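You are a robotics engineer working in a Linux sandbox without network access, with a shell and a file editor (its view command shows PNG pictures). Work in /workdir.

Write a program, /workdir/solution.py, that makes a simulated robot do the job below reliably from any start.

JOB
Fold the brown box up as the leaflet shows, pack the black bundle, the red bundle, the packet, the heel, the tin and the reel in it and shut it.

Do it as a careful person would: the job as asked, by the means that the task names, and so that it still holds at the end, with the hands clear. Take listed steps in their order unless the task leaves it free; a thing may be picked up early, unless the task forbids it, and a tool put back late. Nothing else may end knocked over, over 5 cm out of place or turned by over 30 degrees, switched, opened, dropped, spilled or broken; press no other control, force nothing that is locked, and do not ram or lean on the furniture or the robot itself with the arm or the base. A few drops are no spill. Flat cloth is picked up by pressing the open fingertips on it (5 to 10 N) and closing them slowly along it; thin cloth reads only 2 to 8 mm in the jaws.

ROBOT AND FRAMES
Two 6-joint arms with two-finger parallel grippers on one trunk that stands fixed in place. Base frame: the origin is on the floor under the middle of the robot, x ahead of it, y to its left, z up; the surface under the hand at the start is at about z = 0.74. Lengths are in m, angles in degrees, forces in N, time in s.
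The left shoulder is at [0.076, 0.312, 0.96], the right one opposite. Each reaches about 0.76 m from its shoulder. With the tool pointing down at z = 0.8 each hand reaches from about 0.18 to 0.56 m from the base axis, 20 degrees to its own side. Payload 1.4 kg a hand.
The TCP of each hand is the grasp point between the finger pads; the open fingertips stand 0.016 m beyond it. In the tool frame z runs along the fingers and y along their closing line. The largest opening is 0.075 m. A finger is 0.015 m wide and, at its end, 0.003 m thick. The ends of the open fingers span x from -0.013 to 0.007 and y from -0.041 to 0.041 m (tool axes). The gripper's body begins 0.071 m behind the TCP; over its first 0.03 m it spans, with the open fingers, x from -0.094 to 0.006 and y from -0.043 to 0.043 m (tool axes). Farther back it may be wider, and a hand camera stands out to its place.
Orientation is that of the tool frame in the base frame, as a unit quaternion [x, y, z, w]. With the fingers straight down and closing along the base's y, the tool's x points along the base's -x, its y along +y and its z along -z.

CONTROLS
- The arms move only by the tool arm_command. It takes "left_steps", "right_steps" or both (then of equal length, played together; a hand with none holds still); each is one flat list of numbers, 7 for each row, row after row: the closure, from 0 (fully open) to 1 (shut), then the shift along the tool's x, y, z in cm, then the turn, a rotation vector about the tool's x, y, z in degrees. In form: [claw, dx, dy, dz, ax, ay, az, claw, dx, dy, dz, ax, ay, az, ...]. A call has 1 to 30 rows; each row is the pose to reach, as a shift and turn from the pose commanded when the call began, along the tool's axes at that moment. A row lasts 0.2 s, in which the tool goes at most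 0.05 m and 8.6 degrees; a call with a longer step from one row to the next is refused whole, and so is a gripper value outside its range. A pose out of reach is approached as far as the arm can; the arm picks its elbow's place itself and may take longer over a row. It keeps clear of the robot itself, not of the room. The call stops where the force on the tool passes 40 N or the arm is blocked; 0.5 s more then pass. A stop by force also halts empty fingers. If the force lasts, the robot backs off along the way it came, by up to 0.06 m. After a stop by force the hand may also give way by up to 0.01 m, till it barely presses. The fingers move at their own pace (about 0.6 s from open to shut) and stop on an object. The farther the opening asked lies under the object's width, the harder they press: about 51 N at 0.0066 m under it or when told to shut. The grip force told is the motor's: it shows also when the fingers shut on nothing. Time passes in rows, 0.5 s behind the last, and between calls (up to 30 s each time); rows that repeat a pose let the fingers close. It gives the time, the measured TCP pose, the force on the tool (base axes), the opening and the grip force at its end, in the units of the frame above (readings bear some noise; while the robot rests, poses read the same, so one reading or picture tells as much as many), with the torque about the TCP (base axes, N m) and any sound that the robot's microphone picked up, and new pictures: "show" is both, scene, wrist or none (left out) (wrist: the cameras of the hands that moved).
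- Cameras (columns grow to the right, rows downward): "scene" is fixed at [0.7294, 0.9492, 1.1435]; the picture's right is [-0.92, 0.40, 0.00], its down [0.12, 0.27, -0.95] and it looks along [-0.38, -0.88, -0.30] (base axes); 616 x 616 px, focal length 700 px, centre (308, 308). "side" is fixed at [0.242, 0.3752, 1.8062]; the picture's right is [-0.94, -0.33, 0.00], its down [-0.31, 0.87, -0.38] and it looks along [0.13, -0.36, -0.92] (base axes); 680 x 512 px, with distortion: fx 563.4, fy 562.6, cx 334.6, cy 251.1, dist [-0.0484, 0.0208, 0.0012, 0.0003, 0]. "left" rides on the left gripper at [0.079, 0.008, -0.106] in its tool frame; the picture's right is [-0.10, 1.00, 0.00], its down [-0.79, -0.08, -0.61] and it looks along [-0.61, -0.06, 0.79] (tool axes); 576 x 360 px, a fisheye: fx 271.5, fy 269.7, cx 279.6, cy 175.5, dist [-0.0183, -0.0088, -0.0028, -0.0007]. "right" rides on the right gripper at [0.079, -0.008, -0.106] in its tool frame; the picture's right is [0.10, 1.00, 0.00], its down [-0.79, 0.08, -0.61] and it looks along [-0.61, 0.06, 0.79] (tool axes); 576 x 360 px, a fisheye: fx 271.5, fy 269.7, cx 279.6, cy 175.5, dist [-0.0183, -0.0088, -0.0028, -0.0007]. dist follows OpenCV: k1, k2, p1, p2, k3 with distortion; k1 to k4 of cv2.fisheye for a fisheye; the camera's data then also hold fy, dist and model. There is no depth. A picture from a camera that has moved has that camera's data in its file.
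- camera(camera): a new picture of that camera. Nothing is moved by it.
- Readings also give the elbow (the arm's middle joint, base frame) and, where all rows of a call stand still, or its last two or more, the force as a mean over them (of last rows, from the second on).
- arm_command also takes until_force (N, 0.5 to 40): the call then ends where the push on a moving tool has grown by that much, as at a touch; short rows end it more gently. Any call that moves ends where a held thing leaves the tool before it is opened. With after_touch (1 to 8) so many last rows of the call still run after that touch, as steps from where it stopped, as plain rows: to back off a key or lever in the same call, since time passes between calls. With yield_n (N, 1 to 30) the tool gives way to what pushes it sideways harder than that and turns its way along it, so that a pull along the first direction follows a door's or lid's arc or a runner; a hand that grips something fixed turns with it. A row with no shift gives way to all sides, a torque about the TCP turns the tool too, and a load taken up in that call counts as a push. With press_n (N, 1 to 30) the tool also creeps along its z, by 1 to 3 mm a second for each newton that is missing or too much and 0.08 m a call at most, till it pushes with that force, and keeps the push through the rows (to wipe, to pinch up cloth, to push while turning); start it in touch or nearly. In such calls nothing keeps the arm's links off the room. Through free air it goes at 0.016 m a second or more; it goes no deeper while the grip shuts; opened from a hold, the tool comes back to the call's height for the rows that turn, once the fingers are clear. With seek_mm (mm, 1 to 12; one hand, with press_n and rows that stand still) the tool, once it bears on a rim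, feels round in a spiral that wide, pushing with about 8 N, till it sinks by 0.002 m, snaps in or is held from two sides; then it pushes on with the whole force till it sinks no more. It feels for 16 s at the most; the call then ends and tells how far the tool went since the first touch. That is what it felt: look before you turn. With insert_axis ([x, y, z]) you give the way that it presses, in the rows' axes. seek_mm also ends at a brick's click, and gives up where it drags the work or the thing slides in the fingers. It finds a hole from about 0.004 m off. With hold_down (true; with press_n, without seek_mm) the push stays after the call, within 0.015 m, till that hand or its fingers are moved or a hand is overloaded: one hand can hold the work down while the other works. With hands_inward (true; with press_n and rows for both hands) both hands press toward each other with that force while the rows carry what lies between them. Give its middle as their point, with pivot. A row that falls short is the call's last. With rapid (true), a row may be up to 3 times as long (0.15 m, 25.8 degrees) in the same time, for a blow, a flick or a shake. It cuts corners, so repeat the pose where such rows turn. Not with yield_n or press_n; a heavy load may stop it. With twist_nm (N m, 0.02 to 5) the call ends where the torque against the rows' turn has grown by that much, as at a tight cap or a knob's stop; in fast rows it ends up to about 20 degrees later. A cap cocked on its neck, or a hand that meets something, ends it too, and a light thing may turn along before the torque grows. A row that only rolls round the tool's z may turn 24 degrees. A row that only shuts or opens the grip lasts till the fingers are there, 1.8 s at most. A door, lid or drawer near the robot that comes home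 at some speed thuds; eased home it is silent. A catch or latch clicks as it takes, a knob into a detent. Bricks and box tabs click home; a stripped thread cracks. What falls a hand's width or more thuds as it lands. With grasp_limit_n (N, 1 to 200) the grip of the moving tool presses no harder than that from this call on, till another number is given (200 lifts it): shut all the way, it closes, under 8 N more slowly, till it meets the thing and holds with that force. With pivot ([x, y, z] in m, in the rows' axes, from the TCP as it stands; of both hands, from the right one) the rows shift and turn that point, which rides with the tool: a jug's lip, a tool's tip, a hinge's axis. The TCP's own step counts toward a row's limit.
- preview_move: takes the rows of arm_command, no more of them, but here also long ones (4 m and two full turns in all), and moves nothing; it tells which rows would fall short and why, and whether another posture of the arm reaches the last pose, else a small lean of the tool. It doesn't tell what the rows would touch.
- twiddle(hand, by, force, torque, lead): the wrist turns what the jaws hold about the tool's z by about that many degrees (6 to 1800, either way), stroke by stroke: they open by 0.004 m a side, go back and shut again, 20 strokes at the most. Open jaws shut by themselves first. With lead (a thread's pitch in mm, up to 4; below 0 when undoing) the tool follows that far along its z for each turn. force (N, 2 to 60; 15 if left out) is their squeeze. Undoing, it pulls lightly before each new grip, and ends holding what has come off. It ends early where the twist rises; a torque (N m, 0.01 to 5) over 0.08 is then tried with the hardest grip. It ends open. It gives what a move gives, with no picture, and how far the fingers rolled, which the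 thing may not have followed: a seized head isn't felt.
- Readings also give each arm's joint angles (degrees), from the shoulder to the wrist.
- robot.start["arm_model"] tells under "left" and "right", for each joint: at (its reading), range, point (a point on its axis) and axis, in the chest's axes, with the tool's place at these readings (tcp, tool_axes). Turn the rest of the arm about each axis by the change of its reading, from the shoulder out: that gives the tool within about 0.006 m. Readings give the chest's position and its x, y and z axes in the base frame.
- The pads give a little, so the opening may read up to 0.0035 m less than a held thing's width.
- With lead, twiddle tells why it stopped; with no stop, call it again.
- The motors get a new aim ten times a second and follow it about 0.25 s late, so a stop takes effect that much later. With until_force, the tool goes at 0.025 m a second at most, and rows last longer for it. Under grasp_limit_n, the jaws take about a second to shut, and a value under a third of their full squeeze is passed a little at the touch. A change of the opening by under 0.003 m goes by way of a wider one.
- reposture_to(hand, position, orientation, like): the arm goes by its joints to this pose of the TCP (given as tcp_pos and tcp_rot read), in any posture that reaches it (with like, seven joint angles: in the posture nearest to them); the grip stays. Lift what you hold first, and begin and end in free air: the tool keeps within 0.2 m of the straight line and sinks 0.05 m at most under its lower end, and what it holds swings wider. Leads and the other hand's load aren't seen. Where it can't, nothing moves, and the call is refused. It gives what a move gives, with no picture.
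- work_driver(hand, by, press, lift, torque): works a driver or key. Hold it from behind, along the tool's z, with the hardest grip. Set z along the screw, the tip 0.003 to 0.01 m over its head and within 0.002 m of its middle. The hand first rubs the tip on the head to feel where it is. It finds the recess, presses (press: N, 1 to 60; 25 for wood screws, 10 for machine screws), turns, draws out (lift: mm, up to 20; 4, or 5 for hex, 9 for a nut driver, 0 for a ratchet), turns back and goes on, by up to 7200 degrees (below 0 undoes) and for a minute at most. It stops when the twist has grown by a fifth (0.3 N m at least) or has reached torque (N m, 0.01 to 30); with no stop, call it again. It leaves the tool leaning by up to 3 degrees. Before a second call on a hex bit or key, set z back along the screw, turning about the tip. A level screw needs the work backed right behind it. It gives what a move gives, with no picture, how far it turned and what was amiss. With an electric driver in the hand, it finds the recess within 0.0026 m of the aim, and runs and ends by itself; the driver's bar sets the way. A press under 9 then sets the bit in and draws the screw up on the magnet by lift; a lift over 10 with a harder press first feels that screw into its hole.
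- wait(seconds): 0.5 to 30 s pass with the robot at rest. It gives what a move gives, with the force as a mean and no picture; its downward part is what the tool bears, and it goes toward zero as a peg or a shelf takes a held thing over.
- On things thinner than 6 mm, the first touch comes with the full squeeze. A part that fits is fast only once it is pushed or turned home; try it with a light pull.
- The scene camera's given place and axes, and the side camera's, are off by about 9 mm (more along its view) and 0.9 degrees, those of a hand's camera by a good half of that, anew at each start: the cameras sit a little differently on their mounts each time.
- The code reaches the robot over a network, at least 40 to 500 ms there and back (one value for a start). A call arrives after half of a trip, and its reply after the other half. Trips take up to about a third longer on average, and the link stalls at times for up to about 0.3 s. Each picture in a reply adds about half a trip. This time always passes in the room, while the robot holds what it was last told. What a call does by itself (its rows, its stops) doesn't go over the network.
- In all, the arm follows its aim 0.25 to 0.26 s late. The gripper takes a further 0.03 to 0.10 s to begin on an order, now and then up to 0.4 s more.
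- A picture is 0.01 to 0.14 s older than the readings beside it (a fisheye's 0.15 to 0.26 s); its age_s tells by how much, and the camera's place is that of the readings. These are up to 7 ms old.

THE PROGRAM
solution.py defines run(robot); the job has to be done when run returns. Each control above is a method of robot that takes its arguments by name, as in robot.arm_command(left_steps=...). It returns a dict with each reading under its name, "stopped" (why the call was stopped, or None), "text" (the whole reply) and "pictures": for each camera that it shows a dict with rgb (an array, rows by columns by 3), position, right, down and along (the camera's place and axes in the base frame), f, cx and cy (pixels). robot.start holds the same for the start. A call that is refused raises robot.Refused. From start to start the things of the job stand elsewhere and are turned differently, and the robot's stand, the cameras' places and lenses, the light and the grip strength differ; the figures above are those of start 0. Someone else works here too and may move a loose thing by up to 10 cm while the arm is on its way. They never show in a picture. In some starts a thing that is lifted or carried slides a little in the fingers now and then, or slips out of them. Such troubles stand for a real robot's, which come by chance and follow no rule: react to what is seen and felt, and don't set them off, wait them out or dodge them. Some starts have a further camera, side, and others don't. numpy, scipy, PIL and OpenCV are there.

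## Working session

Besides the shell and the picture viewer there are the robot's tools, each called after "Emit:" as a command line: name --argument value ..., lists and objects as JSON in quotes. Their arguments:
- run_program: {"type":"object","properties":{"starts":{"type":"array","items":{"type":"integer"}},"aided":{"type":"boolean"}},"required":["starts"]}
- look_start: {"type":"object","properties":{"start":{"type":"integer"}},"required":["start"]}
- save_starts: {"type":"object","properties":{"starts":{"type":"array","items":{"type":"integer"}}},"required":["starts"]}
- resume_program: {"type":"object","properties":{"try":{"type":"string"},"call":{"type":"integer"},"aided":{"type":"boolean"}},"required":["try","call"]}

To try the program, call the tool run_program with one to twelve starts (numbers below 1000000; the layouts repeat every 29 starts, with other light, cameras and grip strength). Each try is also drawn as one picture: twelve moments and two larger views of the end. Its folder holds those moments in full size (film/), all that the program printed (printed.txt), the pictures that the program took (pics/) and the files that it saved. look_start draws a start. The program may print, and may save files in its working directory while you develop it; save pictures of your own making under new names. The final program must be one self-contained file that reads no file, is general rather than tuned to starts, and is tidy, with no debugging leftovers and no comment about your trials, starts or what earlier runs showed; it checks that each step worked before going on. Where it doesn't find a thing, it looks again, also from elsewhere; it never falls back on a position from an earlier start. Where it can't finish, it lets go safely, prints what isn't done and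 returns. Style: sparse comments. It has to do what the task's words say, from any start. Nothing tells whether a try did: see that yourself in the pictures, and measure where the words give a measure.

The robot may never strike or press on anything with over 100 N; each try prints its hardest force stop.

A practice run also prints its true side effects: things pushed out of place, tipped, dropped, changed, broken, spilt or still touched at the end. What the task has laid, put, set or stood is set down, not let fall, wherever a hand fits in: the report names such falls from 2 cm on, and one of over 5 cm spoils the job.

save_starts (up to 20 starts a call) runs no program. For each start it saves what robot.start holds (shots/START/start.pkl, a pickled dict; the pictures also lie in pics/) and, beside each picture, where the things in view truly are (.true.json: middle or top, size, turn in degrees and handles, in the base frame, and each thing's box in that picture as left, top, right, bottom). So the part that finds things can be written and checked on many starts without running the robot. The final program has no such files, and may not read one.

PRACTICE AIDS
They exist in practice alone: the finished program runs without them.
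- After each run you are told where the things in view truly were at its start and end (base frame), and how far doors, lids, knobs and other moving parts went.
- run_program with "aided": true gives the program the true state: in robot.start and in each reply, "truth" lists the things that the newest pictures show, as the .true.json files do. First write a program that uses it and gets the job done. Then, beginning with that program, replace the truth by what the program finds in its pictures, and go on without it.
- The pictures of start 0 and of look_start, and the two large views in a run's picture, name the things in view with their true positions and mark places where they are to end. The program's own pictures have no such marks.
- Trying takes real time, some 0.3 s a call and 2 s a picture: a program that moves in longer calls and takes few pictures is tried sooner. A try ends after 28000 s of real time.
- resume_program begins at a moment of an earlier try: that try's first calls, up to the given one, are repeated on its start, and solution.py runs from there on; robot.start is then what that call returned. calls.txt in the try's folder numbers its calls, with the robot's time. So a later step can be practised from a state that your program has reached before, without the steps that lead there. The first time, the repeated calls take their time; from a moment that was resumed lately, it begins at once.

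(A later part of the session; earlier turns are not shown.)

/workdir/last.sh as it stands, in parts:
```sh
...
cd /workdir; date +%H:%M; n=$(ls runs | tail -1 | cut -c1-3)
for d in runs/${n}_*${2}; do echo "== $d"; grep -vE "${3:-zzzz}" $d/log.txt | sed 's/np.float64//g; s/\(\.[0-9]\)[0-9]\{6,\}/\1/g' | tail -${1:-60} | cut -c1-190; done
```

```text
truly, at the start (base frame, m): brown box middle [0.375, -0.068, 0.741], turned -100.0 degrees; black bundle middle [0.246, 0.162, 0.75], turned 114.0 degrees; brown box inside top [0.377, -0.069, 0.743], turned -100.0 degrees; red bundle middle [0.286, -0.375, 0.75], turned 101.0 degrees; packet middle [0.429, 0.123, 0.751], turned -164.0 degrees; heel middle [0.511, -0.302, 0.751], turned -174.0 degrees; tin middle [0.307, -0.296, 0.75], turned -68.0 degrees; reel middle [0.423, 0.192, 0.755], turned -59.0 degrees; brown box right side middle [0.352, -0.197, 0.741], turned to 0.0 degrees (shut 90.0, open 0.0); brown box right front ear middle [0.249, -0.179, 0.741], turned to -0.0 degrees (shut 90.0, open 0.0); brown box left front ear middle [0.295, 0.079, 0.741], turned to -0.0 degrees (shut 90.0, open 0.0); brown box right back ear middle [0.454, -0.215, 0.741], turned to 0.0 degrees (shut 90.0, open 0.0); brown box wall top middle [0.245, -0.045, 0.741], turned to -0.0 degrees (shut 90.0, open 0.0); brown box front wall middle [0.273, -0.05, 0.741], turned to -0.0 degrees (shut 90.0, open 0.0); brown box inner wall middle [0.219, -0.04, 0.741], turned to -0.0 degrees (shut 90.0, open 0.0); brown box left side middle [0.398, 0.061, 0.741], turned to 0.0 degrees (shut 90.0, open 0.0)
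truly, at the end (base frame, m): brown box middle [0.392, -0.022, 0.741], turned -68.0 degrees; black bundle middle [0.392, -0.004, 0.759], turned -158.0 degrees; brown box inside top [0.393, -0.021, 0.743], turned -68.0 degrees; red bundle middle [0.403, -0.041, 0.753], turned 112.0 degrees; packet middle [0.345, 0.035, 0.754], turned -159.0 degrees; heel middle [0.39, -0.095, 0.754], turned 19.0 degrees; tin middle [0.45, -0.072, 0.753], turned 26.0 degrees; brown box right side middle [0.431, -0.121, 0.766], turned to 89.6 degrees (shut 90.0, open 0.0); brown box wall top middle [0.321, -0.05, 0.791], turned to 78.7 degrees (shut 90.0, open 0.0); brown box right lid wing middle [0.433, -0.115, 0.769], turned to 90.4 degrees (shut 90.0, open 0.0); brown box left lid wing middle [0.358, 0.075, 0.769], turned to 90.3 degrees (shut 90.0, open 0.0); brown box left side middle [0.353, 0.078, 0.766], turned to 89.6 degrees (shut 90.0, open 0.0); brown box left back ear middle [0.433, 0.08, 0.766], turned to 90.0 degrees (shut 90.0, open 0.0); brown box front wall middle [0.318, -0.051, 0.766], turned to 89.5 degrees (shut 90.0, open 0.0); brown box inner wall middle [0.325, -0.048, 0.768], turned to 100.3 degrees (shut 90.0, open 0.0); brown box lid flap middle [0.329, -0.046, 0.766], turned to 85.7 degrees (shut 90.0, open 0.0)
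truly, parts that move: brown box right side turns from 90 (shut) to 0 (open) degrees: 0 at the start, 0 to 145.2 on the way, 89.6 at the end; brown box right front ear turns from 90 (shut) to 0 (open) degrees: -0 at the start, -25.2 to 146.7 on the way, 89.6 at the end; brown box left front ear turns from 90 (shut) to 0 (open) degrees: -0 at the start, -56.8 to 150.5 on the way, 89.6 at the end; brown box right back ear turns from 90 (shut) to 0 (open) degrees: 0 at the start, -25.2 to 162.3 on the way, 92 at the end; brown box wall top turns from 90 (shut) to 0 (open) degrees: -0 at the start, -0 to 97.4 on the way, 78.7 at the end; brown box front wall turns from 90 (shut) to 0 (open) degrees: -0 at the start, -0 to 90.6 on the way, 89.5 at the end; brown box inner wall turns from 90 (shut) to 0 (open) degrees: -0 at the start, -0 to 110.6 on the way, 100.3 at the end; brown box left side turns from 90 (shut) to 0 (open) degrees: 0 at the start, 0 to 154.1 on the way, 89.6 at the end
END ok back=nan lid=nan flap=86
calls 989 pics 370 real 2050 cpu 76 start 13:47:28

start 2: the program ran to its end; ended at 1460 s after 682 calls; force stops 1, the hardest at 40 N; side effects: none; picture: runs/099_start2/film.png
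truly, at the start (base frame, m): brown box middle [0.409, 0.034, 0.741], turned -59.0 degrees; black bundle middle [0.325, 0.266, 0.75], turned -65.0 degrees; brown box inside top [0.41, 0.035, 0.743], turned -59.0 degrees; red bundle middle [0.308, -0.223, 0.75], turned -178.0 degrees; packet middle [0.697, 0.256, 0.751], turned -81.0 degrees; heel middle [0.626, -0.196, 0.751], turned 1.0 degrees; tin middle [0.503, -0.239, 0.75], turned -160.0 degrees; reel middle [0.445, 0.285, 0.755], turned 174.0 degrees; brown box left back ear middle [0.431, 0.2, 0.741], turned to 0.0 degrees (shut 90.0, open 0.0); brown box left side middle [0.342, 0.147, 0.741], turned to 0.0 degrees (shut 90.0, open 0.0); brown box left lid wing middle [0.524, 0.243, 0.741], turned to 0.0 degrees (shut 90.0, open 0.0); brown box left front ear middle [0.252, 0.094, 0.741], turned to -0.0 degrees (shut 90.0, open 0.0); brown box back wall middle [0.498, 0.087, 0.741], turned to -0.0 degrees (shut 90.0, open 0.0); yellow duster middle [0.373, -0.576, 0.74]; brown box lid middle [0.583, 0.137, 0.741], turned to 0.0 degrees (shut 90.0, open 0.0); brown box front wall middle [0.32, -0.018, 0.741], turned to -0.0 degrees (shut 90.0, open 0.0)
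truly, at the end (base frame, m): brown box middle [0.394, -0.002, 0.741], turned -66.0 degrees; black bundle middle [0.387, 0.022, 0.753], turned -62.0 degrees; brown box inside top [0.396, -0.002, 0.743], turned -66.0 degrees; red bundle middle [0.411, -0.016, 0.753], turned 112.0 degrees; packet middle [0.347, 0.05, 0.754], turned 25.0 degrees; heel middle [0.396, -0.077, 0.754], turned 24.0 degrees; tin middle [0.458, -0.05, 0.753], turned -66.0 degrees; reel middle [0.397, 0.069, 0.758], turned 79.0 degrees; brown box right front ear middle [0.357, -0.104, 0.766], turned to 89.6 degrees (shut 90.0, open 0.0); brown box left lid wing middle [0.357, 0.092, 0.77], turned to 90.0 degrees (shut 90.0, open 0.0); brown box left side middle [0.351, 0.095, 0.766], turned to 89.6 degrees (shut 90.0, open 0.0); brown box left back ear middle [0.43, 0.101, 0.766], turned to 91.4 degrees (shut 90.0, open 0.0); brown box right side middle [0.438, -0.1, 0.766], turned to 89.6 degrees (shut 90.0, open 0.0); brown box wall top middle [0.325, -0.033, 0.791], turned to 80.3 degrees (shut 90.0, open 0.0); brown box right lid wing middle [0.44, -0.094, 0.77], turned to 90.1 degrees (shut 90.0, open 0.0); brown box left front ear middle [0.293, 0.037, 0.766], turned to 89.6 degrees (shut 90.0, open 0.0)
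truly, parts that move: brown box left back ear turns from 90 (shut) to 0 (open) degrees: 0 at the start, -27.9 to 167.4 on the way, 91.4 at the end; brown box left side turns from 90 (shut) to 0 (open) degrees: 0 at the start, 0 to 146.4 on the way, 89.6 at the end; brown box left lid wing turns from 90 (shut) to 0 (open) degrees: 0 at the start, 0 to 158.5 on the way, 90 at the end; brown box left front ear turns from 90 (shut) to 0 (open) degrees: -0 at the start, -27.9 to 154.3 on the way, 89.6 at the end; brown box back wall turns from 90 (shut) to 0 (open) degrees: -0 at the start, -1.1 to 90.7 on the way, 87.4 at the end; brown box lid turns from 90 (shut) to 0 (open) degrees: 0 at the start, -0.1 to 93.9 on the way, 93.8 at the end; brown box front wall turns from 90 (shut) to 0 (open) degrees: -0 at the start, -0.4 to 90.7 on the way, 89.5 at the end; brown box right front ear turns from 90 (shut) to 0 (open) degrees: -0 at the start, -15.8 to 146.2 on the way, 89.6 at the end
END ok back=nan lid=nan flap=nan
calls 682 pics 224 real 1559 cpu 54 start 13:48:13

start 6: the program ran to its end; ended at 1594 s after 871 calls; force stops 0; side effects: fb heel was dropped, not set down; heel was let fall 6 cm into its place; picture: runs/099_start6/film.png
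truly, at the start (base frame, m): brown box middle [0.373, -0.061, 0.741], turned -88.0 degrees; black bundle middle [0.293, 0.175, 0.75], turned 0.0 degrees; brown box inside top [0.375, -0.061, 0.743], turned -88.0 degrees; red bundle middle [0.227, -0.31, 0.75], turned -134.0 degrees; packet middle [0.394, 0.253, 0.751], turned 173.0 degrees; heel middle [0.452, -0.282, 0.751], turned 110.0 degrees; tin middle [0.352, -0.281, 0.75], turned 88.0 degrees; reel middle [0.513, 0.194, 0.755], turned -148.0 degrees; brown box left front ear middle [0.265, 0.067, 0.741], turned to -0.0 degrees (shut 90.0, open 0.0); brown box left side middle [0.37, 0.07, 0.741], turned to 0.0 degrees (shut 90.0, open 0.0); brown box left back ear middle [0.473, 0.073, 0.741], turned to 0.0 degrees (shut 90.0, open 0.0); brown box front wall middle [0.269, -0.064, 0.741], turned to -0.0 degrees (shut 90.0, open 0.0); brown box wall top middle [0.242, -0.065, 0.741], turned to -0.0 degrees (shut 90.0, open 0.0); brown box inner wall middle [0.214, -0.065, 0.741], turned to -0.0 degrees (shut 90.0, open 0.0); yellow duster middle [0.273, -0.626, 0.74]; brown box back wall middle [0.477, -0.058, 0.741], turned to -0.0 degrees (shut 90.0, open 0.0)
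truly, at the end (base frame, m): brown box middle [0.39, -0.003, 0.741], turned -68.0 degrees; black bundle middle [0.37, 0.018, 0.753], turned 117.0 degrees; brown box inside top [0.392, -0.002, 0.743], turned -68.0 degrees; red bundle middle [0.4, -0.016, 0.753], turned -68.0 degrees; packet middle [0.339, 0.05, 0.754], turned -158.0 degrees; heel middle [0.347, -0.156, 0.764], turned -65.0 degrees; tin middle [0.442, -0.056, 0.753], turned -178.0 degrees; reel middle [0.394, 0.069, 0.758], turned 165.0 degrees; brown box right front ear middle [0.349, -0.104, 0.767], turned to 89.6 degrees (shut 90.0, open 0.0); brown box right side middle [0.431, -0.102, 0.766], turned to 89.0 degrees (shut 90.0, open 0.0); brown box wall top middle [0.32, -0.032, 0.791], turned to 80.4 degrees (shut 90.0, open 0.0); brown box front wall middle [0.317, -0.033, 0.766], turned to 89.5 degrees (shut 90.0, open 0.0); brown box inner wall middle [0.323, -0.031, 0.768], turned to 98.7 degrees (shut 90.0, open 0.0); brown box right back ear middle [0.488, -0.049, 0.766], turned to 94.6 degrees (shut 90.0, open 0.0); brown box left front ear middle [0.29, 0.04, 0.767], turned to 89.6 degrees (shut 90.0, open 0.0); brown box back wall middle [0.484, 0.036, 0.751], turned to 21.6 degrees (shut 90.0, open 0.0)
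truly, parts that move: brown box left front ear turns from 90 (shut) to 0 (open) degrees: -0 at the start, -45.8 to 148.2 on the way, 89.6 at the end; brown box left side turns from 90 (shut) to 0 (open) degrees: 0 at the start, 0 to 151 on the way, 88.8 at the end; brown box left back ear turns from 90 (shut) to 0 (open) degrees: 0 at the start, -45.7 to 170.2 on the way, 94.4 at the end; brown box front wall turns from 90 (shut) to 0 (open) degrees: -0 at the start, -0 to 90.6 on the way, 89.5 at the end; brown box wall top turns from 90 (shut) to 0 (open) degrees: -0 at the start, -0 to 98.4 on the way, 80.4 at the end; brown box inner wall turns from 90 (shut) to 0 (open) degrees: -0 at the start, -0 to 110 on the way, 98.7 at the end; brown box back wall turns from 90 (shut) to 0 (open) degrees: -0 at the start, -0.6 to 37.7 on the way, 21.6 at the end; brown box right front ear turns from 90 (shut) to 0 (open) degrees: -0 at the start, -20.9 to 149.7 on the way, 89.6 at the end
OOPS RuntimeError('too many') ['stages:2401', 'fill:2203', '_pk2:2384', 'pack:1989', 'bring:1865', '_rec2:2392']
calls 871 pics 359 real 1854 cpu 84 start 13:47:27

start 9: the program ran to its end; ended at 1342 s after 697 calls; force stops 0; side effects: none; picture: runs/099_start9/film.png
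truly, at the start (base frame, m): brown box middle [0.355, -0.056, 0.741], turned -94.0 degrees; black bundle middle [0.336, 0.173, 0.75], turned 136.0 degrees; brown box inside top [0.357, -0.057, 0.743], turned -94.0 degrees; red bundle middle [0.378, -0.323, 0.75], turned 112.0 degrees; packet middle [0.484, 0.18, 0.751], turned -13.0 degrees; heel middle [0.636, -0.261, 0.751], turned -64.0 degrees; tin middle [0.271, -0.297, 0.75], turned -88.0 degrees; reel middle [0.588, 0.133, 0.755], turned 116.0 degrees; brown box right front ear middle [0.24, -0.179, 0.741], turned to -0.0 degrees (shut 90.0, open 0.0); brown box right side middle [0.345, -0.187, 0.741], turned to 0.0 degrees (shut 90.0, open 0.0); brown box front wall middle [0.252, -0.048, 0.741], turned to -0.0 degrees (shut 90.0, open 0.0); brown box wall top middle [0.224, -0.046, 0.741], turned to -0.0 degrees (shut 90.0, open 0.0); brown box inner wall middle [0.196, -0.044, 0.741], turned to -0.0 degrees (shut 90.0, open 0.0); brown box right back ear middle [0.448, -0.195, 0.741], turned to 0.0 degrees (shut 90.0, open 0.0); brown box back wall middle [0.458, -0.064, 0.741], turned to -0.0 degrees (shut 90.0, open 0.0); brown box left front ear middle [0.26, 0.082, 0.741], turned to -0.0 degrees (shut 90.0, open 0.0)
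truly, at the end (base frame, m): brown box middle [0.395, -0.017, 0.741], turned -68.0 degrees; black bundle middle [0.387, 0.01, 0.753], turned 109.0 degrees; brown box inside top [0.396, -0.016, 0.743], turned -68.0 degrees; packet middle [0.345, 0.036, 0.754], turned 22.0 degrees; heel middle [0.394, -0.092, 0.754], turned 22.0 degrees; tin middle [0.453, -0.066, 0.753], turned -49.0 degrees; reel middle [0.399, 0.06, 0.758], turned 30.0 degrees; brown box right front ear middle [0.354, -0.117, 0.766], turned to 89.6 degrees (shut 90.0, open 0.0); brown box right side middle [0.435, -0.115, 0.766], turned to 89.7 degrees (shut 90.0, open 0.0); brown box right lid wing middle [0.438, -0.109, 0.768], turned to 90.6 degrees (shut 90.0, open 0.0); brown box wall top middle [0.324, -0.045, 0.791], turned to 80.2 degrees (shut 90.0, open 0.0); brown box left side middle [0.354, 0.081, 0.766], turned to 91.3 degrees (shut 90.0, open 0.0); brown box left lid wing middle [0.36, 0.079, 0.768], turned to 91.2 degrees (shut 90.0, open 0.0); brown box front wall middle [0.321, -0.047, 0.766], turned to 89.5 degrees (shut 90.0, open 0.0); brown box inner wall middle [0.328, -0.044, 0.768], turned to 98.9 degrees (shut 90.0, open 0.0); brown box left back ear middle [0.435, 0.085, 0.765], turned to 90.0 degrees (shut 90.0, open 0.0)
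truly, parts that move: brown box right front ear turns from 90 (shut) to 0 (open) degrees: -0 at the start, -19.5 to 142.7 on the way, 89.6 at the end; brown box right side turns from 90 (shut) to 0 (open) degrees: 0 at the start, 0 to 143.1 on the way, 89.7 at the end; brown box front wall turns from 90 (shut) to 0 (open) degrees: -0 at the start, -0 to 90.6 on the way, 89.5 at the end; brown box wall top turns from 90 (shut) to 0 (open) degrees: -0 at the start, -0 to 98.6 on the way, 80.2 at the end; brown box inner wall turns from 90 (shut) to 0 (open) degrees: -0 at the start, -0 to 110.9 on the way, 98.9 at the end; brown box right back ear turns from 90 (shut) to 0 (open) degrees: 0 at the start, -19.4 to 169.7 on the way, 94.1 at the end; brown box back wall turns from 90 (shut) to 0 (open) degrees: -0 at the start, -0.6 to 90.7 on the way, 87.6 at the end; brown box left front ear turns from 90 (shut) to 0 (open) degrees: -0 at the start, -35.1 to 148.4 on the way, 89.6 at the end
END ok back=nan lid=nan flap=nan
calls 697 pics 229 real 1441 cpu 54 start 13:50:11

start 12: the program ran to its end; ended at 1362 s after 739 calls; force stops 2, the hardest at 40 N; side effects: fb straps red was dropped, not set down; red bundle was let fall 8 cm into its place; picture: runs/099_start12/film.png
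truly, at the start (base frame, m): brown box middle [0.421, -0.015, 0.741], turned -104.0 degrees; black bundle middle [0.346, 0.269, 0.75], turned 101.0 degrees; brown box inside top [0.423, -0.015, 0.743], turned -104.0 degrees; red bundle middle [0.406, -0.342, 0.75], turned 6.0 degrees; packet middle [0.383, 0.193, 0.751], turned -18.0 degrees; heel middle [0.567, -0.279, 0.751], turned 172.0 degrees; tin middle [0.67, -0.284, 0.75], turned -42.0 degrees; reel middle [0.65, 0.134, 0.755], turned 91.0 degrees; yellow duster middle [0.373, -0.626, 0.74]; brown box left front ear middle [0.351, 0.138, 0.741], turned to -0.0 degrees (shut 90.0, open 0.0); brown box right front ear middle [0.288, -0.116, 0.741], turned to -0.0 degrees (shut 90.0, open 0.0); brown box right side middle [0.389, -0.142, 0.741], turned to 0.0 degrees (shut 90.0, open 0.0)
truly, at the end (base frame, m): brown box middle [0.403, -0.014, 0.741], turned -65.0 degrees; black bundle middle [0.396, 0.011, 0.753], turned 115.0 degrees; brown box inside top [0.404, -0.013, 0.743], turned -65.0 degrees; red bundle middle [0.419, -0.029, 0.753], turned 113.0 degrees; packet middle [0.354, 0.037, 0.754], turned 25.0 degrees; heel middle [0.405, -0.092, 0.754], turned -159.0 degrees; tin middle [0.459, -0.061, 0.753], turned 52.0 degrees; reel middle [0.405, 0.067, 0.758], turned 50.0 degrees; brown box right front ear middle [0.367, -0.116, 0.766], turned to 89.6 degrees (shut 90.0, open 0.0); brown box left lid wing middle [0.364, 0.08, 0.769], turned to 90.2 degrees (shut 90.0, open 0.0); brown box left side middle [0.358, 0.083, 0.766], turned to 89.6 degrees (shut 90.0, open 0.0); brown box wall top middle [0.334, -0.046, 0.791], turned to 78.8 degrees (shut 90.0, open 0.0); brown box left back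 ear middle [0.438, 0.09, 0.766], turned to 89.8 degrees (shut 90.0, open 0.0); brown box right side middle [0.448, -0.11, 0.766], turned to 89.6 degrees (shut 90.0, open 0.0); brown box right lid wing middle [0.45, -0.104, 0.769], turned to 90.3 degrees (shut 90.0, open 0.0); brown box front wall middle [0.331, -0.047, 0.766], turned to 89.5 degrees (shut 90.0, open 0.0)
truly, parts that move: brown box left front ear turns from 90 (shut) to 0 (open) degrees: -0 at the start, -50.1 to 146.9 on the way, 89.6 at the end; brown box right front ear turns from 90 (shut) to 0 (open) degrees: -0 at the start, -11.8 to 149.4 on the way, 89.6 at the end; brown box right side turns from 90 (shut) to 0 (open) degrees: 0 at the start, 0 to 140.2 on the way, 89.6 at the end; brown box left side turns from 90 (shut) to 0 (open) degrees: 0 at the start, 0 to 152.3 on the way, 89.6 at the end; brown box right back ear turns from 90 (shut) to 0 (open) degrees: 0 at the start, -11.7 to 167.6 on the way, 88 at the end; brown box inner wall turns from 90 (shut) to 0 (open) degrees: -0 at the start, -0 to 109.7 on the way, 100.2 at the end; brown box wall top turns from 90 (shut) to 0 (open) degrees: -0 at the start, -0 to 97.8 on the way, 78.8 at the end; brown box front wall turns from 90 (shut) to 0 (open) degrees: -0 at the start, -0 to 90.6 on the way, 89.5 at the end
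END ok back=nan lid=nan flap=nan
calls 739 pics 248 real 1534 cpu 59 start 13:47:28

start 16: the program ran to its end; ended at 1616 s after 896 calls; force stops 0; side effects: none; picture: runs/099_start16/film.png
truly, at the start (base frame, m): brown box middle [0.378, 0.051, 0.741], turned -115.0 degrees; black bundle middle [0.308, 0.275, 0.75], turned 93.0 degrees; brown box inside top [0.38, 0.05, 0.743], turned -115.0 degrees; red bundle middle [0.253, -0.228, 0.75], turned 2.0 degrees; packet middle [0.546, 0.288, 0.751], turned -146.0 degrees; heel middle [0.356, -0.232, 0.751], turned 143.0 degrees; tin middle [0.466, -0.216, 0.75], turned 68.0 degrees; reel middle [0.622, 0.232, 0.755], turned -2.0 degrees; brown box front wall middle [0.284, 0.095, 0.741], turned to -0.0 degrees (shut 90.0, open 0.0); brown box wall top middle [0.259, 0.107, 0.741], turned to -0.0 degrees (shut 90.0, open 0.0); brown box inner wall middle [0.234, 0.118, 0.741], turned to -0.0 degrees (shut 90.0, open 0.0); brown box left front ear middle [0.339, 0.214, 0.741], turned to -0.0 degrees (shut 90.0, open 0.0); brown box left side middle [0.434, 0.169, 0.741], turned to 0.0 degrees (shut 90.0, open 0.0); brown box right side middle [0.322, -0.068, 0.741], turned to 0.0 degrees (shut 90.0, open 0.0); brown box right front ear middle [0.228, -0.023, 0.741], turned to -0.0 degrees (shut 90.0, open 0.0); brown box back wall middle [0.472, 0.007, 0.741], turned to -0.0 degrees (shut 90.0, open 0.0)
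truly, at the end (base frame, m): brown box middle [0.381, 0.007, 0.741], turned -64.0 degrees; black bundle middle [0.375, 0.032, 0.753], turned 115.0 degrees; brown box inside top [0.382, 0.008, 0.743], turned -64.0 degrees; red bundle middle [0.394, -0.008, 0.753], turned -65.0 degrees; packet middle [0.33, 0.057, 0.754], turned -153.0 degrees; heel middle [0.285, -0.165, 0.751], turned -19.0 degrees; tin middle [0.439, -0.044, 0.753], turned -146.0 degrees; reel middle [0.385, 0.08, 0.758], turned -45.0 degrees; brown box left lid wing middle [0.483, 0.169, 0.832], turned to 90.7 degrees (shut 90.0, open 0.0); brown box left side middle [0.335, 0.103, 0.766], turned to 89.7 degrees (shut 90.0, open 0.0); brown box right front ear middle [0.345, -0.095, 0.766], turned to 89.6 degrees (shut 90.0, open 0.0); brown box left back ear middle [0.414, 0.111, 0.766], turned to 92.3 degrees (shut 90.0, open 0.0); brown box right side middle [0.426, -0.089, 0.766], turned to 90.6 degrees (shut 90.0, open 0.0); brown box wall top middle [0.312, -0.026, 0.791], turned to 79.6 degrees (shut 90.0, open 0.0); brown box left front ear middle [0.279, 0.044, 0.766], turned to 89.6 degrees (shut 90.0, open 0.0); brown box lid flap middle [0.574, 0.1, 0.888], turned to 74.5 degrees (shut 90.0, open 0.0)
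truly, parts that move: brown box front wall turns from 90 (shut) to 0 (open) degrees: -0 at the start, -0 to 90.6 on the way, 89.5 at the end; brown box wall top turns from 90 (shut) to 0 (open) degrees: -0 at the start, -0 to 97.4 on the way, 79.6 at the end; brown box inner wall turns from 90 (shut) to 0 (open) degrees: -0 at the start, -0 to 109.9 on the way, 99.4 at the end; brown box left front ear turns from 90 (shut) to 0 (open) degrees: -0 at the start, -65.6 to 148.8 on the way, 89.6 at the end; brown box left side turns from 90 (shut) to 0 (open) degrees: 0 at the start, 0 to 156.8 on the way, 89.7 at the end; brown box right side turns from 90 (shut) to 0 (open) degrees: 0 at the start, 0 to 144.4 on the way, 90.6 at the end; brown box right front ear turns from 90 (shut) to 0 (open) degrees: -0 at the start, -23.2 to 150.7 on the way, 89.6 at the end; brown box back wall turns from 90 (shut) to 0 (open) degrees: -0 at the start, -1.1 to 37.1 on the way, 25.6 at the end
OOPS Failed('these are not in the box: heel') ['stages:2401', 'fill:2212']
calls 896 pics 382 real 1786 cpu 85 start 13:49:30

start 17: the program ran to its end; ended at 1447 s after 710 calls; force stops 1, the hardest at 40 N; side effects: red bundle was let fall 5 cm into its place; picture: runs/099_start17/film.png
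truly, at the start (base frame, m): brown box middle [0.411, 0.011, 0.741], turned -87.0 degrees; black bundle middle [0.266, 0.263, 0.75], turned 41.0 degrees; brown box inside top [0.413, 0.011, 0.743], turned -87.0 degrees; red bundle middle [0.258, -0.293, 0.75], turned -11.0 degrees; packet middle [0.618, 0.263, 0.751], turned 145.0 degrees; heel middle [0.47, -0.18, 0.751], turned 151.0 degrees; tin middle [0.417, -0.29, 0.75], turned -37.0 degrees; reel middle [0.458, 0.259, 0.755], turned -71.0 degrees; brown box right front ear middle [0.313, -0.125, 0.741], turned to -0.0 degrees (shut 90.0, open 0.0); brown box right side middle [0.418, -0.12, 0.741], turned to 0.0 degrees (shut 90.0, open 0.0); brown box front wall middle [0.307, 0.006, 0.741], turned to -0.0 degrees (shut 90.0, open 0.0); brown box wall top middle [0.279, 0.004, 0.741], turned to -0.0 degrees (shut 90.0, open 0.0); brown box inner wall middle [0.252, 0.003, 0.741], turned to -0.0 degrees (shut 90.0, open 0.0); brown box right back ear middle [0.521, -0.114, 0.741], turned to 0.0 degrees (shut 90.0, open 0.0); brown box back wall middle [0.515, 0.017, 0.741], turned to -0.0 degrees (shut 90.0, open 0.0); brown box left front ear middle [0.299, 0.136, 0.741], turned to -0.0 degrees (shut 90.0, open 0.0)
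truly, at the end (base frame, m): brown box middle [0.416, 0.02, 0.741], turned -64.0 degrees; black bundle middle [0.417, 0.036, 0.753], turned 115.0 degrees; brown box inside top [0.418, 0.021, 0.743], turned -64.0 degrees; red bundle middle [0.34, -0.039, 0.756], turned -65.0 degrees; packet middle [0.365, 0.073, 0.754], turned -156.0 degrees; heel middle [0.418, -0.056, 0.754], turned -159.0 degrees; reel middle [0.417, 0.095, 0.758], turned 111.0 degrees; brown box left side middle [0.37, 0.116, 0.766], turned to 89.7 degrees (shut 90.0, open 0.0); brown box left lid wing middle [0.376, 0.114, 0.768], turned to 90.9 degrees (shut 90.0, open 0.0); brown box right front ear middle [0.381, -0.083, 0.766], turned to 89.6 degrees (shut 90.0, open 0.0); brown box left back ear middle [0.45, 0.124, 0.766], turned to 89.6 degrees (shut 90.0, open 0.0); brown box left front ear middle [0.314, 0.057, 0.766], turned to 89.6 degrees (shut 90.0, open 0.0); brown box wall top middle [0.348, -0.013, 0.791], turned to 81.0 degrees (shut 90.0, open 0.0); brown box right side middle [0.462, -0.076, 0.766], turned to 89.7 degrees (shut 90.0, open 0.0); brown box right lid wing middle [0.464, -0.07, 0.768], turned to 90.2 degrees (shut 90.0, open 0.0); brown box front wall middle [0.345, -0.014, 0.766], turned to 89.5 degrees (shut 90.0, open 0.0)
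truly, parts that move: brown box right front ear turns from 90 (shut) to 0 (open) degrees: -0 at the start, -23.6 to 152.7 on the way, 89.6 at the end; brown box right side turns from 90 (shut) to 0 (open) degrees: 0 at the start, 0 to 144.6 on the way, 89.7 at the end; brown box front wall turns from 90 (shut) to 0 (open) degrees: -0 at the start, -0.2 to 90.6 on the way, 89.5 at the end; brown box wall top turns from 90 (shut) to 0 (open) degrees: -0 at the start, -0 to 98.7 on the way, 81 at the end; brown box inner wall turns from 90 (shut) to 0 (open) degrees: -0 at the start, -0 to 109.9 on the way, 98.1 at the end; brown box right back ear turns from 90 (shut) to 0 (open) degrees: 0 at the start, -23.6 to 172 on the way, 91.6 at the end; brown box back wall turns from 90 (shut) to 0 (open) degrees: -0 at the start, -0.6 to 90.6 on the way, 87.6 at the end; brown box left front ear turns from 90 (shut) to 0 (open) degrees: -0 at the start, -28.9 to 146.6 on the way, 89.6 at the end
END ok back=nan lid=nan flap=nan
calls 710 pics 247 real 1614 cpu 58 start 13:49:55

start 22: the program ran to its end; ended at 1633 s after 852 calls; force stops 0; side effects: fb tacks was dropped, not set down; black bundle was let fall 4 cm into its place; packet was let fall 6 cm into its place; picture: runs/099_start22/film.png
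truly, at the start (base frame, m): brown box middle [0.391, -0.047, 0.741], turned -94.0 degrees; black bundle middle [0.272, 0.169, 0.75], turned -15.0 degrees; brown box inside top [0.393, -0.047, 0.743], turned -94.0 degrees; red bundle middle [0.296, -0.266, 0.75], turned -85.0 degrees; packet middle [0.543, 0.166, 0.751], turned -111.0 degrees; heel middle [0.657, -0.324, 0.751], turned 26.0 degrees; tin middle [0.445, -0.31, 0.75], turned 157.0 degrees; reel middle [0.409, 0.185, 0.755], turned -126.0 degrees; brown box left front ear middle [0.296, 0.092, 0.741], turned to -0.0 degrees (shut 90.0, open 0.0); brown box left side middle [0.401, 0.084, 0.741], turned to 0.0 degrees (shut 90.0, open 0.0); brown box front wall middle [0.288, -0.039, 0.741], turned to -0.0 degrees (shut 90.0, open 0.0); brown box wall top middle [0.26, -0.037, 0.741], turned to -0.0 degrees (shut 90.0, open 0.0); brown box inner wall middle [0.233, -0.035, 0.741], turned to -0.0 degrees (shut 90.0, open 0.0); brown box left back ear middle [0.504, 0.076, 0.741], turned to 0.0 degrees (shut 90.0, open 0.0); brown box back wall middle [0.495, -0.054, 0.741], turned to -0.0 degrees (shut 90.0, open 0.0); yellow duster middle [0.323, -0.677, 0.74]
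truly, at the end (base frame, m): brown box middle [0.346, -0.023, 0.741], turned -116.0 degrees; black bundle middle [0.37, 0.033, 0.759], turned 114.0 degrees; brown box inside top [0.348, -0.024, 0.743], turned -116.0 degrees; red bundle middle [0.348, -0.037, 0.753], turned -115.0 degrees; packet middle [0.411, 0.143, 0.76], turned 171.0 degrees; heel middle [0.289, -0.074, 0.754], turned 154.0 degrees; tin middle [0.348, -0.099, 0.753], turned -161.0 degrees; reel middle [0.41, 0.028, 0.758], turned 158.0 degrees; brown box right lid wing middle [0.45, -0.187, 0.829], turned to 89.8 degrees (shut 90.0, open 0.0); brown box right back ear middle [0.378, -0.127, 0.767], turned to 93.4 degrees (shut 90.0, open 0.0); brown box right side middle [0.299, -0.12, 0.766], turned to 88.7 degrees (shut 90.0, open 0.0); brown box lid flap middle [0.543, -0.119, 0.883], turned to 74.9 degrees (shut 90.0, open 0.0); brown box left front ear middle [0.312, 0.079, 0.766], turned to 89.6 degrees (shut 90.0, open 0.0); brown box lid middle [0.505, -0.101, 0.813], turned to 21.8 degrees (shut 90.0, open 0.0); brown box left side middle [0.393, 0.072, 0.766], turned to 90.8 degrees (shut 90.0, open 0.0); brown box right front ear middle [0.244, -0.06, 0.767], turned to 89.6 degrees (shut 90.0, open 0.0)
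truly, parts that move: brown box left front ear turns from 90 (shut) to 0 (open) degrees: -0 at the start, -70.2 to 153.2 on the way, 89.6 at the end; brown box left side turns from 90 (shut) to 0 (open) degrees: 0 at the start, 0 to 158.2 on the way, 90.8 at the end; brown box front wall turns from 90 (shut) to 0 (open) degrees: -0 at the start, -0.2 to 90.6 on the way, 89.6 at the end; brown box wall top turns from 90 (shut) to 0 (open) degrees: -0 at the start, -0 to 97.6 on the way, 77.1 at the end; brown box inner wall turns from 90 (shut) to 0 (open) degrees: -0 at the start, -0 to 111.6 on the way, 101.8 at the end; brown box left back ear turns from 90 (shut) to 0 (open) degrees: 0 at the start, -70.1 to 171.6 on the way, 85.9 at the end; brown box back wall turns from 90 (shut) to 0 (open) degrees: -0 at the start, -1.4 to 36.9 on the way, 23.2 at the end; brown box right front ear turns from 90 (shut) to 0 (open) degrees: -0 at the start, -24.2 to 147.6 on the way, 89.6 at the end
OOPS Failed('these are not in the box: packet') ['stages:2401', 'fill:2212']
calls 852 pics 269 real 1765 cpu 66 start 13:48:19

start 26: the program ran to its end; ended at 1988 s after 1117 calls; force stops 0; side effects: none; picture: runs/099_start26/film.png
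truly, at the start (base frame, m): brown box middle [0.406, -0.028, 0.741], turned -101.0 degrees; black bundle middle [0.429, 0.219, 0.75], turned 16.0 degrees; brown box inside top [0.408, -0.028, 0.743], turned -101.0 degrees; red bundle middle [0.321, -0.332, 0.75], turned 29.0 degrees; packet middle [0.626, 0.212, 0.751], turned 66.0 degrees; heel middle [0.586, -0.272, 0.751], turned -37.0 degrees; tin middle [0.326, -0.212, 0.75], turned 145.0 degrees; reel middle [0.509, 0.167, 0.755], turned -103.0 degrees; brown box right side middle [0.38, -0.156, 0.741], turned to 0.0 degrees (shut 90.0, open 0.0); brown box left front ear middle [0.329, 0.122, 0.741], turned to -0.0 degrees (shut 90.0, open 0.0); brown box right front ear middle [0.277, -0.135, 0.741], turned to -0.0 degrees (shut 90.0, open 0.0); brown box left side middle [0.432, 0.101, 0.741], turned to 0.0 degrees (shut 90.0, open 0.0); brown box right back ear middle [0.481, -0.177, 0.741], turned to 0.0 degrees (shut 90.0, open 0.0); brown box front wall middle [0.304, -0.007, 0.741], turned to -0.0 degrees (shut 90.0, open 0.0); brown box wall top middle [0.277, -0.001, 0.741], turned to -0.0 degrees (shut 90.0, open 0.0); brown box inner wall middle [0.25, 0.004, 0.741], turned to -0.0 degrees (shut 90.0, open 0.0)
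truly, at the end (base frame, m): brown box middle [0.33, -0.013, 0.741], turned -116.0 degrees; black bundle middle [0.345, -0.002, 0.753], turned 62.0 degrees; brown box inside top [0.331, -0.013, 0.743], turned -116.0 degrees; red bundle middle [0.262, -0.079, 0.785], turned 155.0 degrees; packet middle [0.366, 0.186, 0.76], turned -1.0 degrees; heel middle [0.283, -0.046, 0.754], turned -29.0 degrees; tin middle [0.331, -0.1, 0.753], turned -159.0 degrees; reel middle [0.391, 0.035, 0.758], turned 162.0 degrees; brown box right lid wing middle [0.432, -0.177, 0.83], turned to 90.5 degrees (shut 90.0, open 0.0); brown box lid flap middle [0.523, -0.108, 0.885], turned to 76.6 degrees (shut 90.0, open 0.0); brown box right back ear middle [0.366, -0.119, 0.767], turned to 82.1 degrees (shut 90.0, open 0.0); brown box right side middle [0.282, -0.109, 0.766], turned to 88.7 degrees (shut 90.0, open 0.0); brown box left front ear middle [0.296, 0.091, 0.767], turned to 89.6 degrees (shut 90.0, open 0.0); brown box lid middle [0.487, -0.09, 0.815], turned to 21.2 degrees (shut 90.0, open 0.0); brown box left side middle [0.377, 0.083, 0.766], turned to 88.9 degrees (shut 90.0, open 0.0); brown box wall top middle [0.262, 0.021, 0.791], turned to 80.5 degrees (shut 90.0, open 0.0)
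truly, parts that move: brown box right side turns from 90 (shut) to 0 (open) degrees: 0 at the start, 0 to 144.1 on the way, 88.7 at the end; brown box left front ear turns from 90 (shut) to 0 (open) degrees: -0 at the start, -67.1 to 149.4 on the way, 89.6 at the end; brown box right front ear turns from 90 (shut) to 0 (open) degrees: -0 at the start, -22.4 to 146.6 on the way, 89.6 at the end; brown box left side turns from 90 (shut) to 0 (open) degrees: 0 at the start, 0 to 157.3 on the way, 88.9 at the end; brown box right back ear turns from 90 (shut) to 0 (open) degrees: 0 at the start, -22.4 to 164.2 on the way, 82.1 at the end; brown box front wall turns from 90 (shut) to 0 (open) degrees: -0 at the start, -0 to 90.6 on the way, 89.5 at the end; brown box wall top turns from 90 (shut) to 0 (open) degrees: -0 at the start, -0 to 98 on the way, 80.5 at the end; brown box inner wall turns from 90 (shut) to 0 (open) degrees: -0 at the start, -0 to 110 on the way, 98.5 at the end
OOPS Failed('these are not in the box: packet') ['stages:2401', 'fill:2212']
calls 1117 pics 394 real 2048 cpu 82 start 13:48:19
```

```bash
cd /workdir; grep -E "latch|roll|front|RECOV|SOUND|STOP" runs/099_start14/log.txt | sed 's/np.float64//g' | cut -c1-150 | head -75
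```

```text
   STOP 153 ['left'] stopped in row 3 (left hand): the held thing left the tool; the commanded pose i [452. 106.   6.]
#274 push_over right right front ear g0.0/0.3 (357,-15) y2 t0 Rfear=81 Lbear=-16 Rside=77
#303 push_over left left front ear g0.1/0.2 (358,-13) y2 t0 Lfear=82 Rbear=101 Lside=79
#334 raise_front left g0.0/2.2 (362,-27) y-2 t0 inner=3 Rside=87 top=4 Rbear=101 front=78 Lfear=87 Rfear=88
#337 look aim lr n59 s0.84 box err [-3, -1, 0] -0 front=78(+15) Lfear=87(-5) Rside=92(-6) Rfear=89(-6)
#349 roll_front left g36.3/2.2 (364,-25) y-1 t0 inner=64 Rside=92 top=74 front=89 Rbear=101 Lfear=91 Rfear=90 Lside=88
     latch [-64.6  10.4] gap 29.2 grip 2.1 F -4 front=88 top=86 inner=70
     latch [-73.8  11.4] gap 8.5 grip 30.5 F 2 front=90 top=69 inner=111
     latch [-74.1  10.7] gap 8.5 grip 30.7 F 0 front=90 top=69 inner=111
     latch [-73.6  10.6] gap 8.5 grip 31.0 F 0 front=90 top=69 inner=111
     latch [-66.5  10.5] gap 28.9 grip 1.1 F -4 front=88 top=66 inner=89
     latch [-73.9  12.3] gap 8.3 grip 51.9 F 2 front=90 top=68 inner=112
     latch [-74.8  12. ] gap 8.9 grip 17.8 F 0 front=90 top=68 inner=112
     latch [-75.5  10. ] gap 8.9 grip 17.8 F -8 front=90 top=68 inner=112
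     latch [-76.7   9. ] gap 8.9 grip 18.6 F -14 front=90 top=68 inner=112
     latch [-79.4   6.1] gap 9.0 grip 18.6 F -20 front=90 top=69 inner=111
     latch [-80.3   1.1] gap 9.3 grip 14.9 F -26 front=90 top=70 inner=110
     latch [-75.2   7.2] gap 8.5 grip 51.8 F 0 front=90 top=70 inner=110
     latch [-68.2   7.5] gap 29.2 grip 1.3 F -4 front=88 top=64 inner=91
     latch [-74.2   9.8] gap 8.3 grip 46.4 F 2 front=90 top=68 inner=112
     latch [-75.    8.8] gap 8.7 grip 13.3 F 0 front=90 top=68 inner=112
     latch [-76.3   6.6] gap 8.7 grip 13.2 F -8 front=90 top=68 inner=112
     latch [-77.1   5.2] gap 9.2 grip 14.2 F -14 front=90 top=68 inner=112
     latch [-79.9   3. ] gap 9.1 grip 13.7 F -20 front=90 top=69 inner=111
     latch [-74.9   7.4] gap 8.5 grip 51.5 F 0 front=90 top=69 inner=111
     latch [-68.    8.4] gap 29.5 grip 1.2 F -4 front=88 top=64 inner=91
     latch [-74.6  11.6] gap 8.5 grip 42.3 F 2 front=90 top=67 inner=113
     latch [-75.4  10.6] gap 8.7 grip 22.2 F 0 front=90 top=67 inner=113
     latch [-75.7   9.4] gap 8.7 grip 22.0 F -8 front=90 top=67 inner=113
     latch [-77.1   8.2] gap 8.7 grip 22.2 F -14 front=90 top=67 inner=112
     latch [-79.9   5.9] gap 8.7 grip 22.3 F -20 front=90 top=68 inner=112
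     latch [-81.9   1.6] gap 8.7 grip 22.7 F -26 front=90 top=69 inner=111
     latch [-76.2   9.8] gap 8.6 grip 52.6 F 0 front=90 top=69 inner=111
     latch [-69.1   6.5] gap 29.4 grip 2.0 F -4 front=88 top=58 inner=96
     latch [-76.    9.8] gap 8.1 grip 52.5 F 2 front=90 top=65 inner=115
     latch [-76.6   8.7] gap 8.8 grip 18.0 F 0 front=90 top=65 inner=115
     latch [-77.5   6.5] gap 8.8 grip 18.1 F -8 front=90 top=65 inner=115
     latch [-77.7   6.1] gap 8.9 grip 18.4 F -14 front=90 top=65 inner=114
     latch [-79.4   4.6] gap 8.9 grip 18.3 F -20 front=90 top=67 inner=113
     latch [-75.8   8.2] gap 8.5 grip 52.1 F 0 front=90 top=68 inner=112
     latch [-69.2   7.1] gap 28.8 grip 1.0 F -4 front=88 top=63 inner=92
     latch [-75.5  11.4] gap 8.5 grip 51.8 F 2 front=90 top=67 inner=113
     latch [-76.7  10. ] gap 9.0 grip 13.8 F 0 front=90 top=67 inner=113
     latch [-76.4   8.7] gap 9.0 grip 13.2 F -8 front=90 top=67 inner=113
     latch [-77.    7.1] gap 9.1 grip 14.5 F -14 front=90 top=67 inner=113
     latch [-78.7   3.6] gap 9.1 grip 13.4 F -20 front=90 top=68 inner=112
     latch [-75.6   7.7] gap 8.7 grip 51.9 F 0 front=90 top=68 inner=112
     latch [-68.8   7.9] gap 29.1 grip 0.7 F -4 front=88 top=63 inner=92
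     latch [-75.7  10.7] gap 8.4 grip 49.8 F 2 front=90 top=66 inner=114
     latch [-76.1  10. ] gap 8.7 grip 22.3 F 0 front=90 top=66 inner=114
     latch [-76.    8.6] gap 8.7 grip 22.8 F -8 front=90 top=66 inner=114
     latch [-77.4   7.8] gap 8.7 grip 23.0 F -14 front=90 top=66 inner=114
     latch [-80.1   5.5] gap 8.7 grip 23.1 F -20 front=90 top=67 inner=113
     latch [-82.3   1.4] gap 8.7 grip 23.0 F -26 front=90 top=68 inner=112
     latch [-76.    9.8] gap 8.4 grip 52.2 F 0 front=90 top=69 inner=111
#398 !! latch_front the tabs did not click (362,-26) y0 t0 Rside=92 front=90 inner=111 top=69 Lfear=90 Rbear=100 Rfear=90 Lside=89
  RECOVER 398 the tabs did not click ['ensure', 'front', 'front_up', 'latch_front']
#424 take_wall right g75.1/2.1 (369,-23) y-2 t0 Rside=86 Rbear=100 Rfear=84 inner=67 front=51 top=46
#432 roll_front left g52.9/2.1 (383,-22) y0 t0 Rside=92 front=52 inner=67 top=46 Lfear=85 Rbear=100 Rfear=88 Lside=88
     latch [-91.2  14.4] gap 30.4 grip 8.3 F -4 front=52 top=38 inner=48
     latch [-83.6  36.4] gap 7.5 grip 9.8 F 2 front=76 top=18 inner=7
     latch [-85.3  35.4] gap 7.9 grip 11.8 F 0 front=75 top=19 inner=7
     latch [-85.9  35.8] gap 8.0 grip 12.1 F -8 front=74 top=20 inner=7
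     latch [-86.9  34.6] gap 7.9 grip 13.1 F -14 front=74 top=20 inner=7
     latch [-89.8  32.3] gap 8.4 grip 15.6 F -20 front=72 top=23 inner=7
     latch [-91.3  28.2] gap 7.9 grip 17.6 F -26 front=73 top=22 inner=5
     latch [-80.7  38.4] gap 4.1 grip 11.1 F 0 front=82 top=14 inner=-4
     latch [-99.2  18.9] gap 30.3 grip 6.0 F -4 front=42 top=46 inner=24
     latch [-100.2   17.9] gap 30.7 grip 6.4 F -8 front=41 top=46 inner=24
     latch [-100.4   17.3] gap 30.4 grip 6.9 F -12 front=41 top=47 inner=24
     latch [-77.1  39.5] gap 3.3 grip 21.8 F 2 front=87 top=9 inner=-10
#445 !! latch_front the left hand missed its grip (382,-23) y1 t0 Rside=92 top=9 front=87 inner=-10 Rbear=100 Lfear=89 Rfear=90 Lside=84
  RECOVER 445 the left hand missed its grip ['ensure', 'front', 'front_up', 'latch_front', 'check_grip']
#455 look ensure lr n159 s0.98 box err [-2, -2, 0] -1 front=52(-1) top=29(+60?) inner=15(+8?) Lfear=82(+8) Rfear=84(+5)
#469 look aim lr n126 s0.95 box err [-2, 2, 0] -1 front=52(-4) top=29(+70?) inner=15(-16?) Lfear=82(+8)
```

```bash
cd /workdir && sed -n '/def raise_front/,/def back_up/p' src/h_fold.py | head -130
```

```text
    def raise_front(self, hand):
        """Lifts the nose of the box for the hand to grip the front strip, and lowers it while the strip is held up."""
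        other, y = OTHER[hand], 10

        def held(lift, back, front, bend, force):
            self.box = self.home @ about(318.7 * X, Y, lift) @ about(79 * X, Y, back)
            T = self.grip_on(hand, "inner", dict(front=front, top=bend / 2, inner=bend / 2), (-157, y), (1, -0.47), (0, 1))
            push = rot(Y, lift + back + front) @ Z * force
            return Step(T, push=push, pace=12), Step(self.box @ self.grip, push=-push - Z * force, pace=12)

        def under(back, front, force, away=0.0):
            self.box = self.home @ about(79 * X, Y, back)
            T, normal = self.against(hand, "inner", dict(front=front, top=0, inner=0), (-160, y),
                                     rot(Y, -back) @ lean(6, 25)[0], Y, away)
            return Step(T, push=normal * force, pace=8), Step(self.box @ self.grip, push=-Z * 2.5 * force, pace=8)

        def both(at, keys):
            self.rig.move(**dict(zip((hand, other), zip(*(at(*key) for key in keys)))))

        self.offset[hand] = np.eye(4)
        if self.angles["front"] < 35:
            self.go(other, held(0, 5, 0, 0, 0)[1], held(14, 10, 0, 0, 0)[1])
            straight, T = (held(14, 10, self.angles["front"], bend, 0)[0].T for bend in (0, 20))
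            self.travel(hand, pose(-40 * straight[:3, 2]) @ T, 66, height=215, pace=14)
            self.go(hand, Step(T, pace=12), Step(T, 0, rows=5))
            self.check_grip(hand, 1, 5)
            both(held, between([(14, 10, 0, 20, 0), (10, 11, 22, 18, 3), (0, 13, 66, 12, 3), (0, 12, 92, 10, 3)], 4))
            both(held, [(0, 14, 60, 4, 0)])
            self.let_go(hand, 30, 40)
            self.go(hand, Step(under(14, 46, 0, 9)[0].T @ pose(-45 * Z), 0, pace=15))
        else:
            self.go(other, under(14, 0, 0)[1])
            self.travel(hand, under(14, self.angles["front"], 0, 9)[0].T @ pose(-45 * Z), 0, height=160)
        self.go(hand, Step(under(14, max(46, self.angles["front"]), 0, 9)[0].T, pace=10))
        both(under, np.linspace((14, max(52, self.angles["front"]), 1), (0, 78, 3), 4))
        self.expect(6, dict(front=74, top=3, inner=3))

    def pin_wall(self, hand):
        """Stands the gripped wall upright and presses it on the table."""
        turn = about(apply(self.box, MIRROR[hand] * [0, 106.5, MID]), SIDE[hand] * self.box[:3, 0], 4)
        self.go(hand, Step(turn @ self.hands[hand].goal, pace=5), Step(None, push=-22 * Z, rows=3))

    def roll_front(self, hand, y=15):
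        """Rolls the inner wall over the ears with the far finger; the near one backs the front wall at the end."""
        H, total = self.hands[hand], self.curled

        def spot(total):
            top = min(86, total * 0.8)
            F = frames(dict(front=90, top=top, inner=total - top))["inner"]
            P = apply(F, [-134.8 - np.interp(total, [0, 40, 90, 130, 180], [39, 40, 41, 38, 34]), y, 0])
            return P - X * np.interp(total, [0, 15, 90, 130], [5, 3, 1.5, 0]), F[:3, 2]

        def step(total, force, slack, rows):
            P, normal = spot(total)
            gap = np.clip((45 if total < 90 else spot(total)[0][0] + 80.5) + slack, 0, 75)
            push = self.way(hand, normal * force * [1 if total < 90 else 0.3, 1, 1])
            return Step(self.at(hand, P, *ROLL_LEAN, TIP + Y * gap / 2), gap, push, pace=6, rows=rows)

        if self.curled > 90:
            self.travel(hand, self.at(hand, [-90, y, 85], *ROLL_LEAN), 75, height=130)
            self.go(hand, Step(self.at(hand, [-90, y, 35], *ROLL_LEAN), pace=6), *[
                Step(self.at(hand, rot(Y, a) @ X * -58 + [-79.5, y, -7], *ROLL_LEAN, TIP - Y * gap / 2), gap,
                     self.way(hand, rot(Y, a) @ Z * 3 * (a > 50)), pace=3)
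                for a, gap in between([(50, 75), (90, 75), (90, 36)], 4)])
        elif self.curled:
            self.travel(hand, self.at(hand, [-136, y, 64], *ROLL_LEAN), 0, height=130)
            self.go(hand, *[Step(self.at(hand, [x, y, 64], *ROLL_LEAN, TIP + Y * gap / 2), gap, self.way(hand, [2, 0, -1]),
                                 pace=4) for x, gap in ((-90, 0), (-84, 55), (-55, 55))])
        else:
            for a in np.linspace(self.angles["front"], 90, 3)[1:]:
                T, normal = self.against(hand, "inner", dict(front=a), (-166, y), *ROLL_LEAN)
                self.go(hand, Step(T, push=normal * 3, pace=6))
            self.go(hand, step(0, 3, 10, 6))
        self.expect(3, dict(front=90))
        self.expect(12, dict(top=45, inner=10))
        self.curled, self.rig.clicks = max(self.curled, 60), 0
        path, force, stuck = np.array([spot(t)[0] for t in range(181)]), 5.0, 0
        for _ in range(45):
            aim = min(total + 20, 140)
            self.go(hand, step(aim, force, np.interp(aim, [110, 140], [10, 3]), 2))
            total = np.linalg.norm((path - self.where(hand, TIP + Y * H.gap / 2))[:, ::2], axis=1).argmin()
            force, stuck = np.clip(force + (aim - total - 4) * 0.15, 3, 16), stuck + (force == 16)
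            if total > 130:
                break
            if stuck > 2:                               # let an ear that was swung inward spring back
                self.go(hand, step(total, 1, 10, 2), step(70, 1, 10, 4), step(70, 1, 10, 4))
                total, force, stuck = 75, 6.0, 0
        else:
            raise Failed("the inner wall does not pass the ears")
        self.expect(3, {f"{h} side": 89 for h in HANDS} | {f"{h} front ear": 90 for h in HANDS})

    def latch_front(self, hand, y=15):
        """Squeezes the double wall low down, where its tabs don't jam, and wipes it downward till they click home."""
        H = self.hands[hand]

        def at(gap, z, down=0.0):
            return Step(self.at(hand, [max(gap, 8) / 2 - 80, y, z], *ROLL_LEAN), gap, -down * Z, pace=6, rows=3)

        for squeeze in (12, 16, 12, 20, 16, 12, 20):
            for down in (4, 8, 12):
                self.attempt(hand, at(29, 12, down))
                if self.where(hand)[2] < 16:
                    break
            self.attempt(hand, at(21, 14, -2), at(0, 15, -2))
            self.check_grip(hand, 5, 25)
            self.curled = 95
            self.attempt(hand, Step(rows=2), squeeze=squeeze)
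            for down in (8, 14, 20, 26):
                if self.rig.clicks < 2 and H.gap < 12 and H.squeeze < squeeze + 7 and self.where(hand)[2] > 5:
                    self.attempt(hand, Step(push=-down * Z, rows=3))
            self.attempt(hand, Step(H.T, rows=3), squeeze=200)
            if self.rig.clicks >= 2:
                return self.expect(4, dict(top=80, inner=100))
        raise Failed("the tabs did not click")

    def front_up(self):
        self.take_wall("right")
        if self.curled:
            self.shift_box("right", pose(22 * X) @ self.home)
        else:
            self.raise_front("left")
        self.pin_wall("right")
        self.aim(scan=["front"])
        if self.curled and self.angles["front"] > 80:
            self.travel("left", self.at("left", [-66, 15, 75], *ROLL_LEAN), 29)
        elif self.curled or self.angles["front"] > 55:
            self.roll_front("left")
        else:
            raise Failed("the front wall did not rise")
        self.latch_front("left")
```

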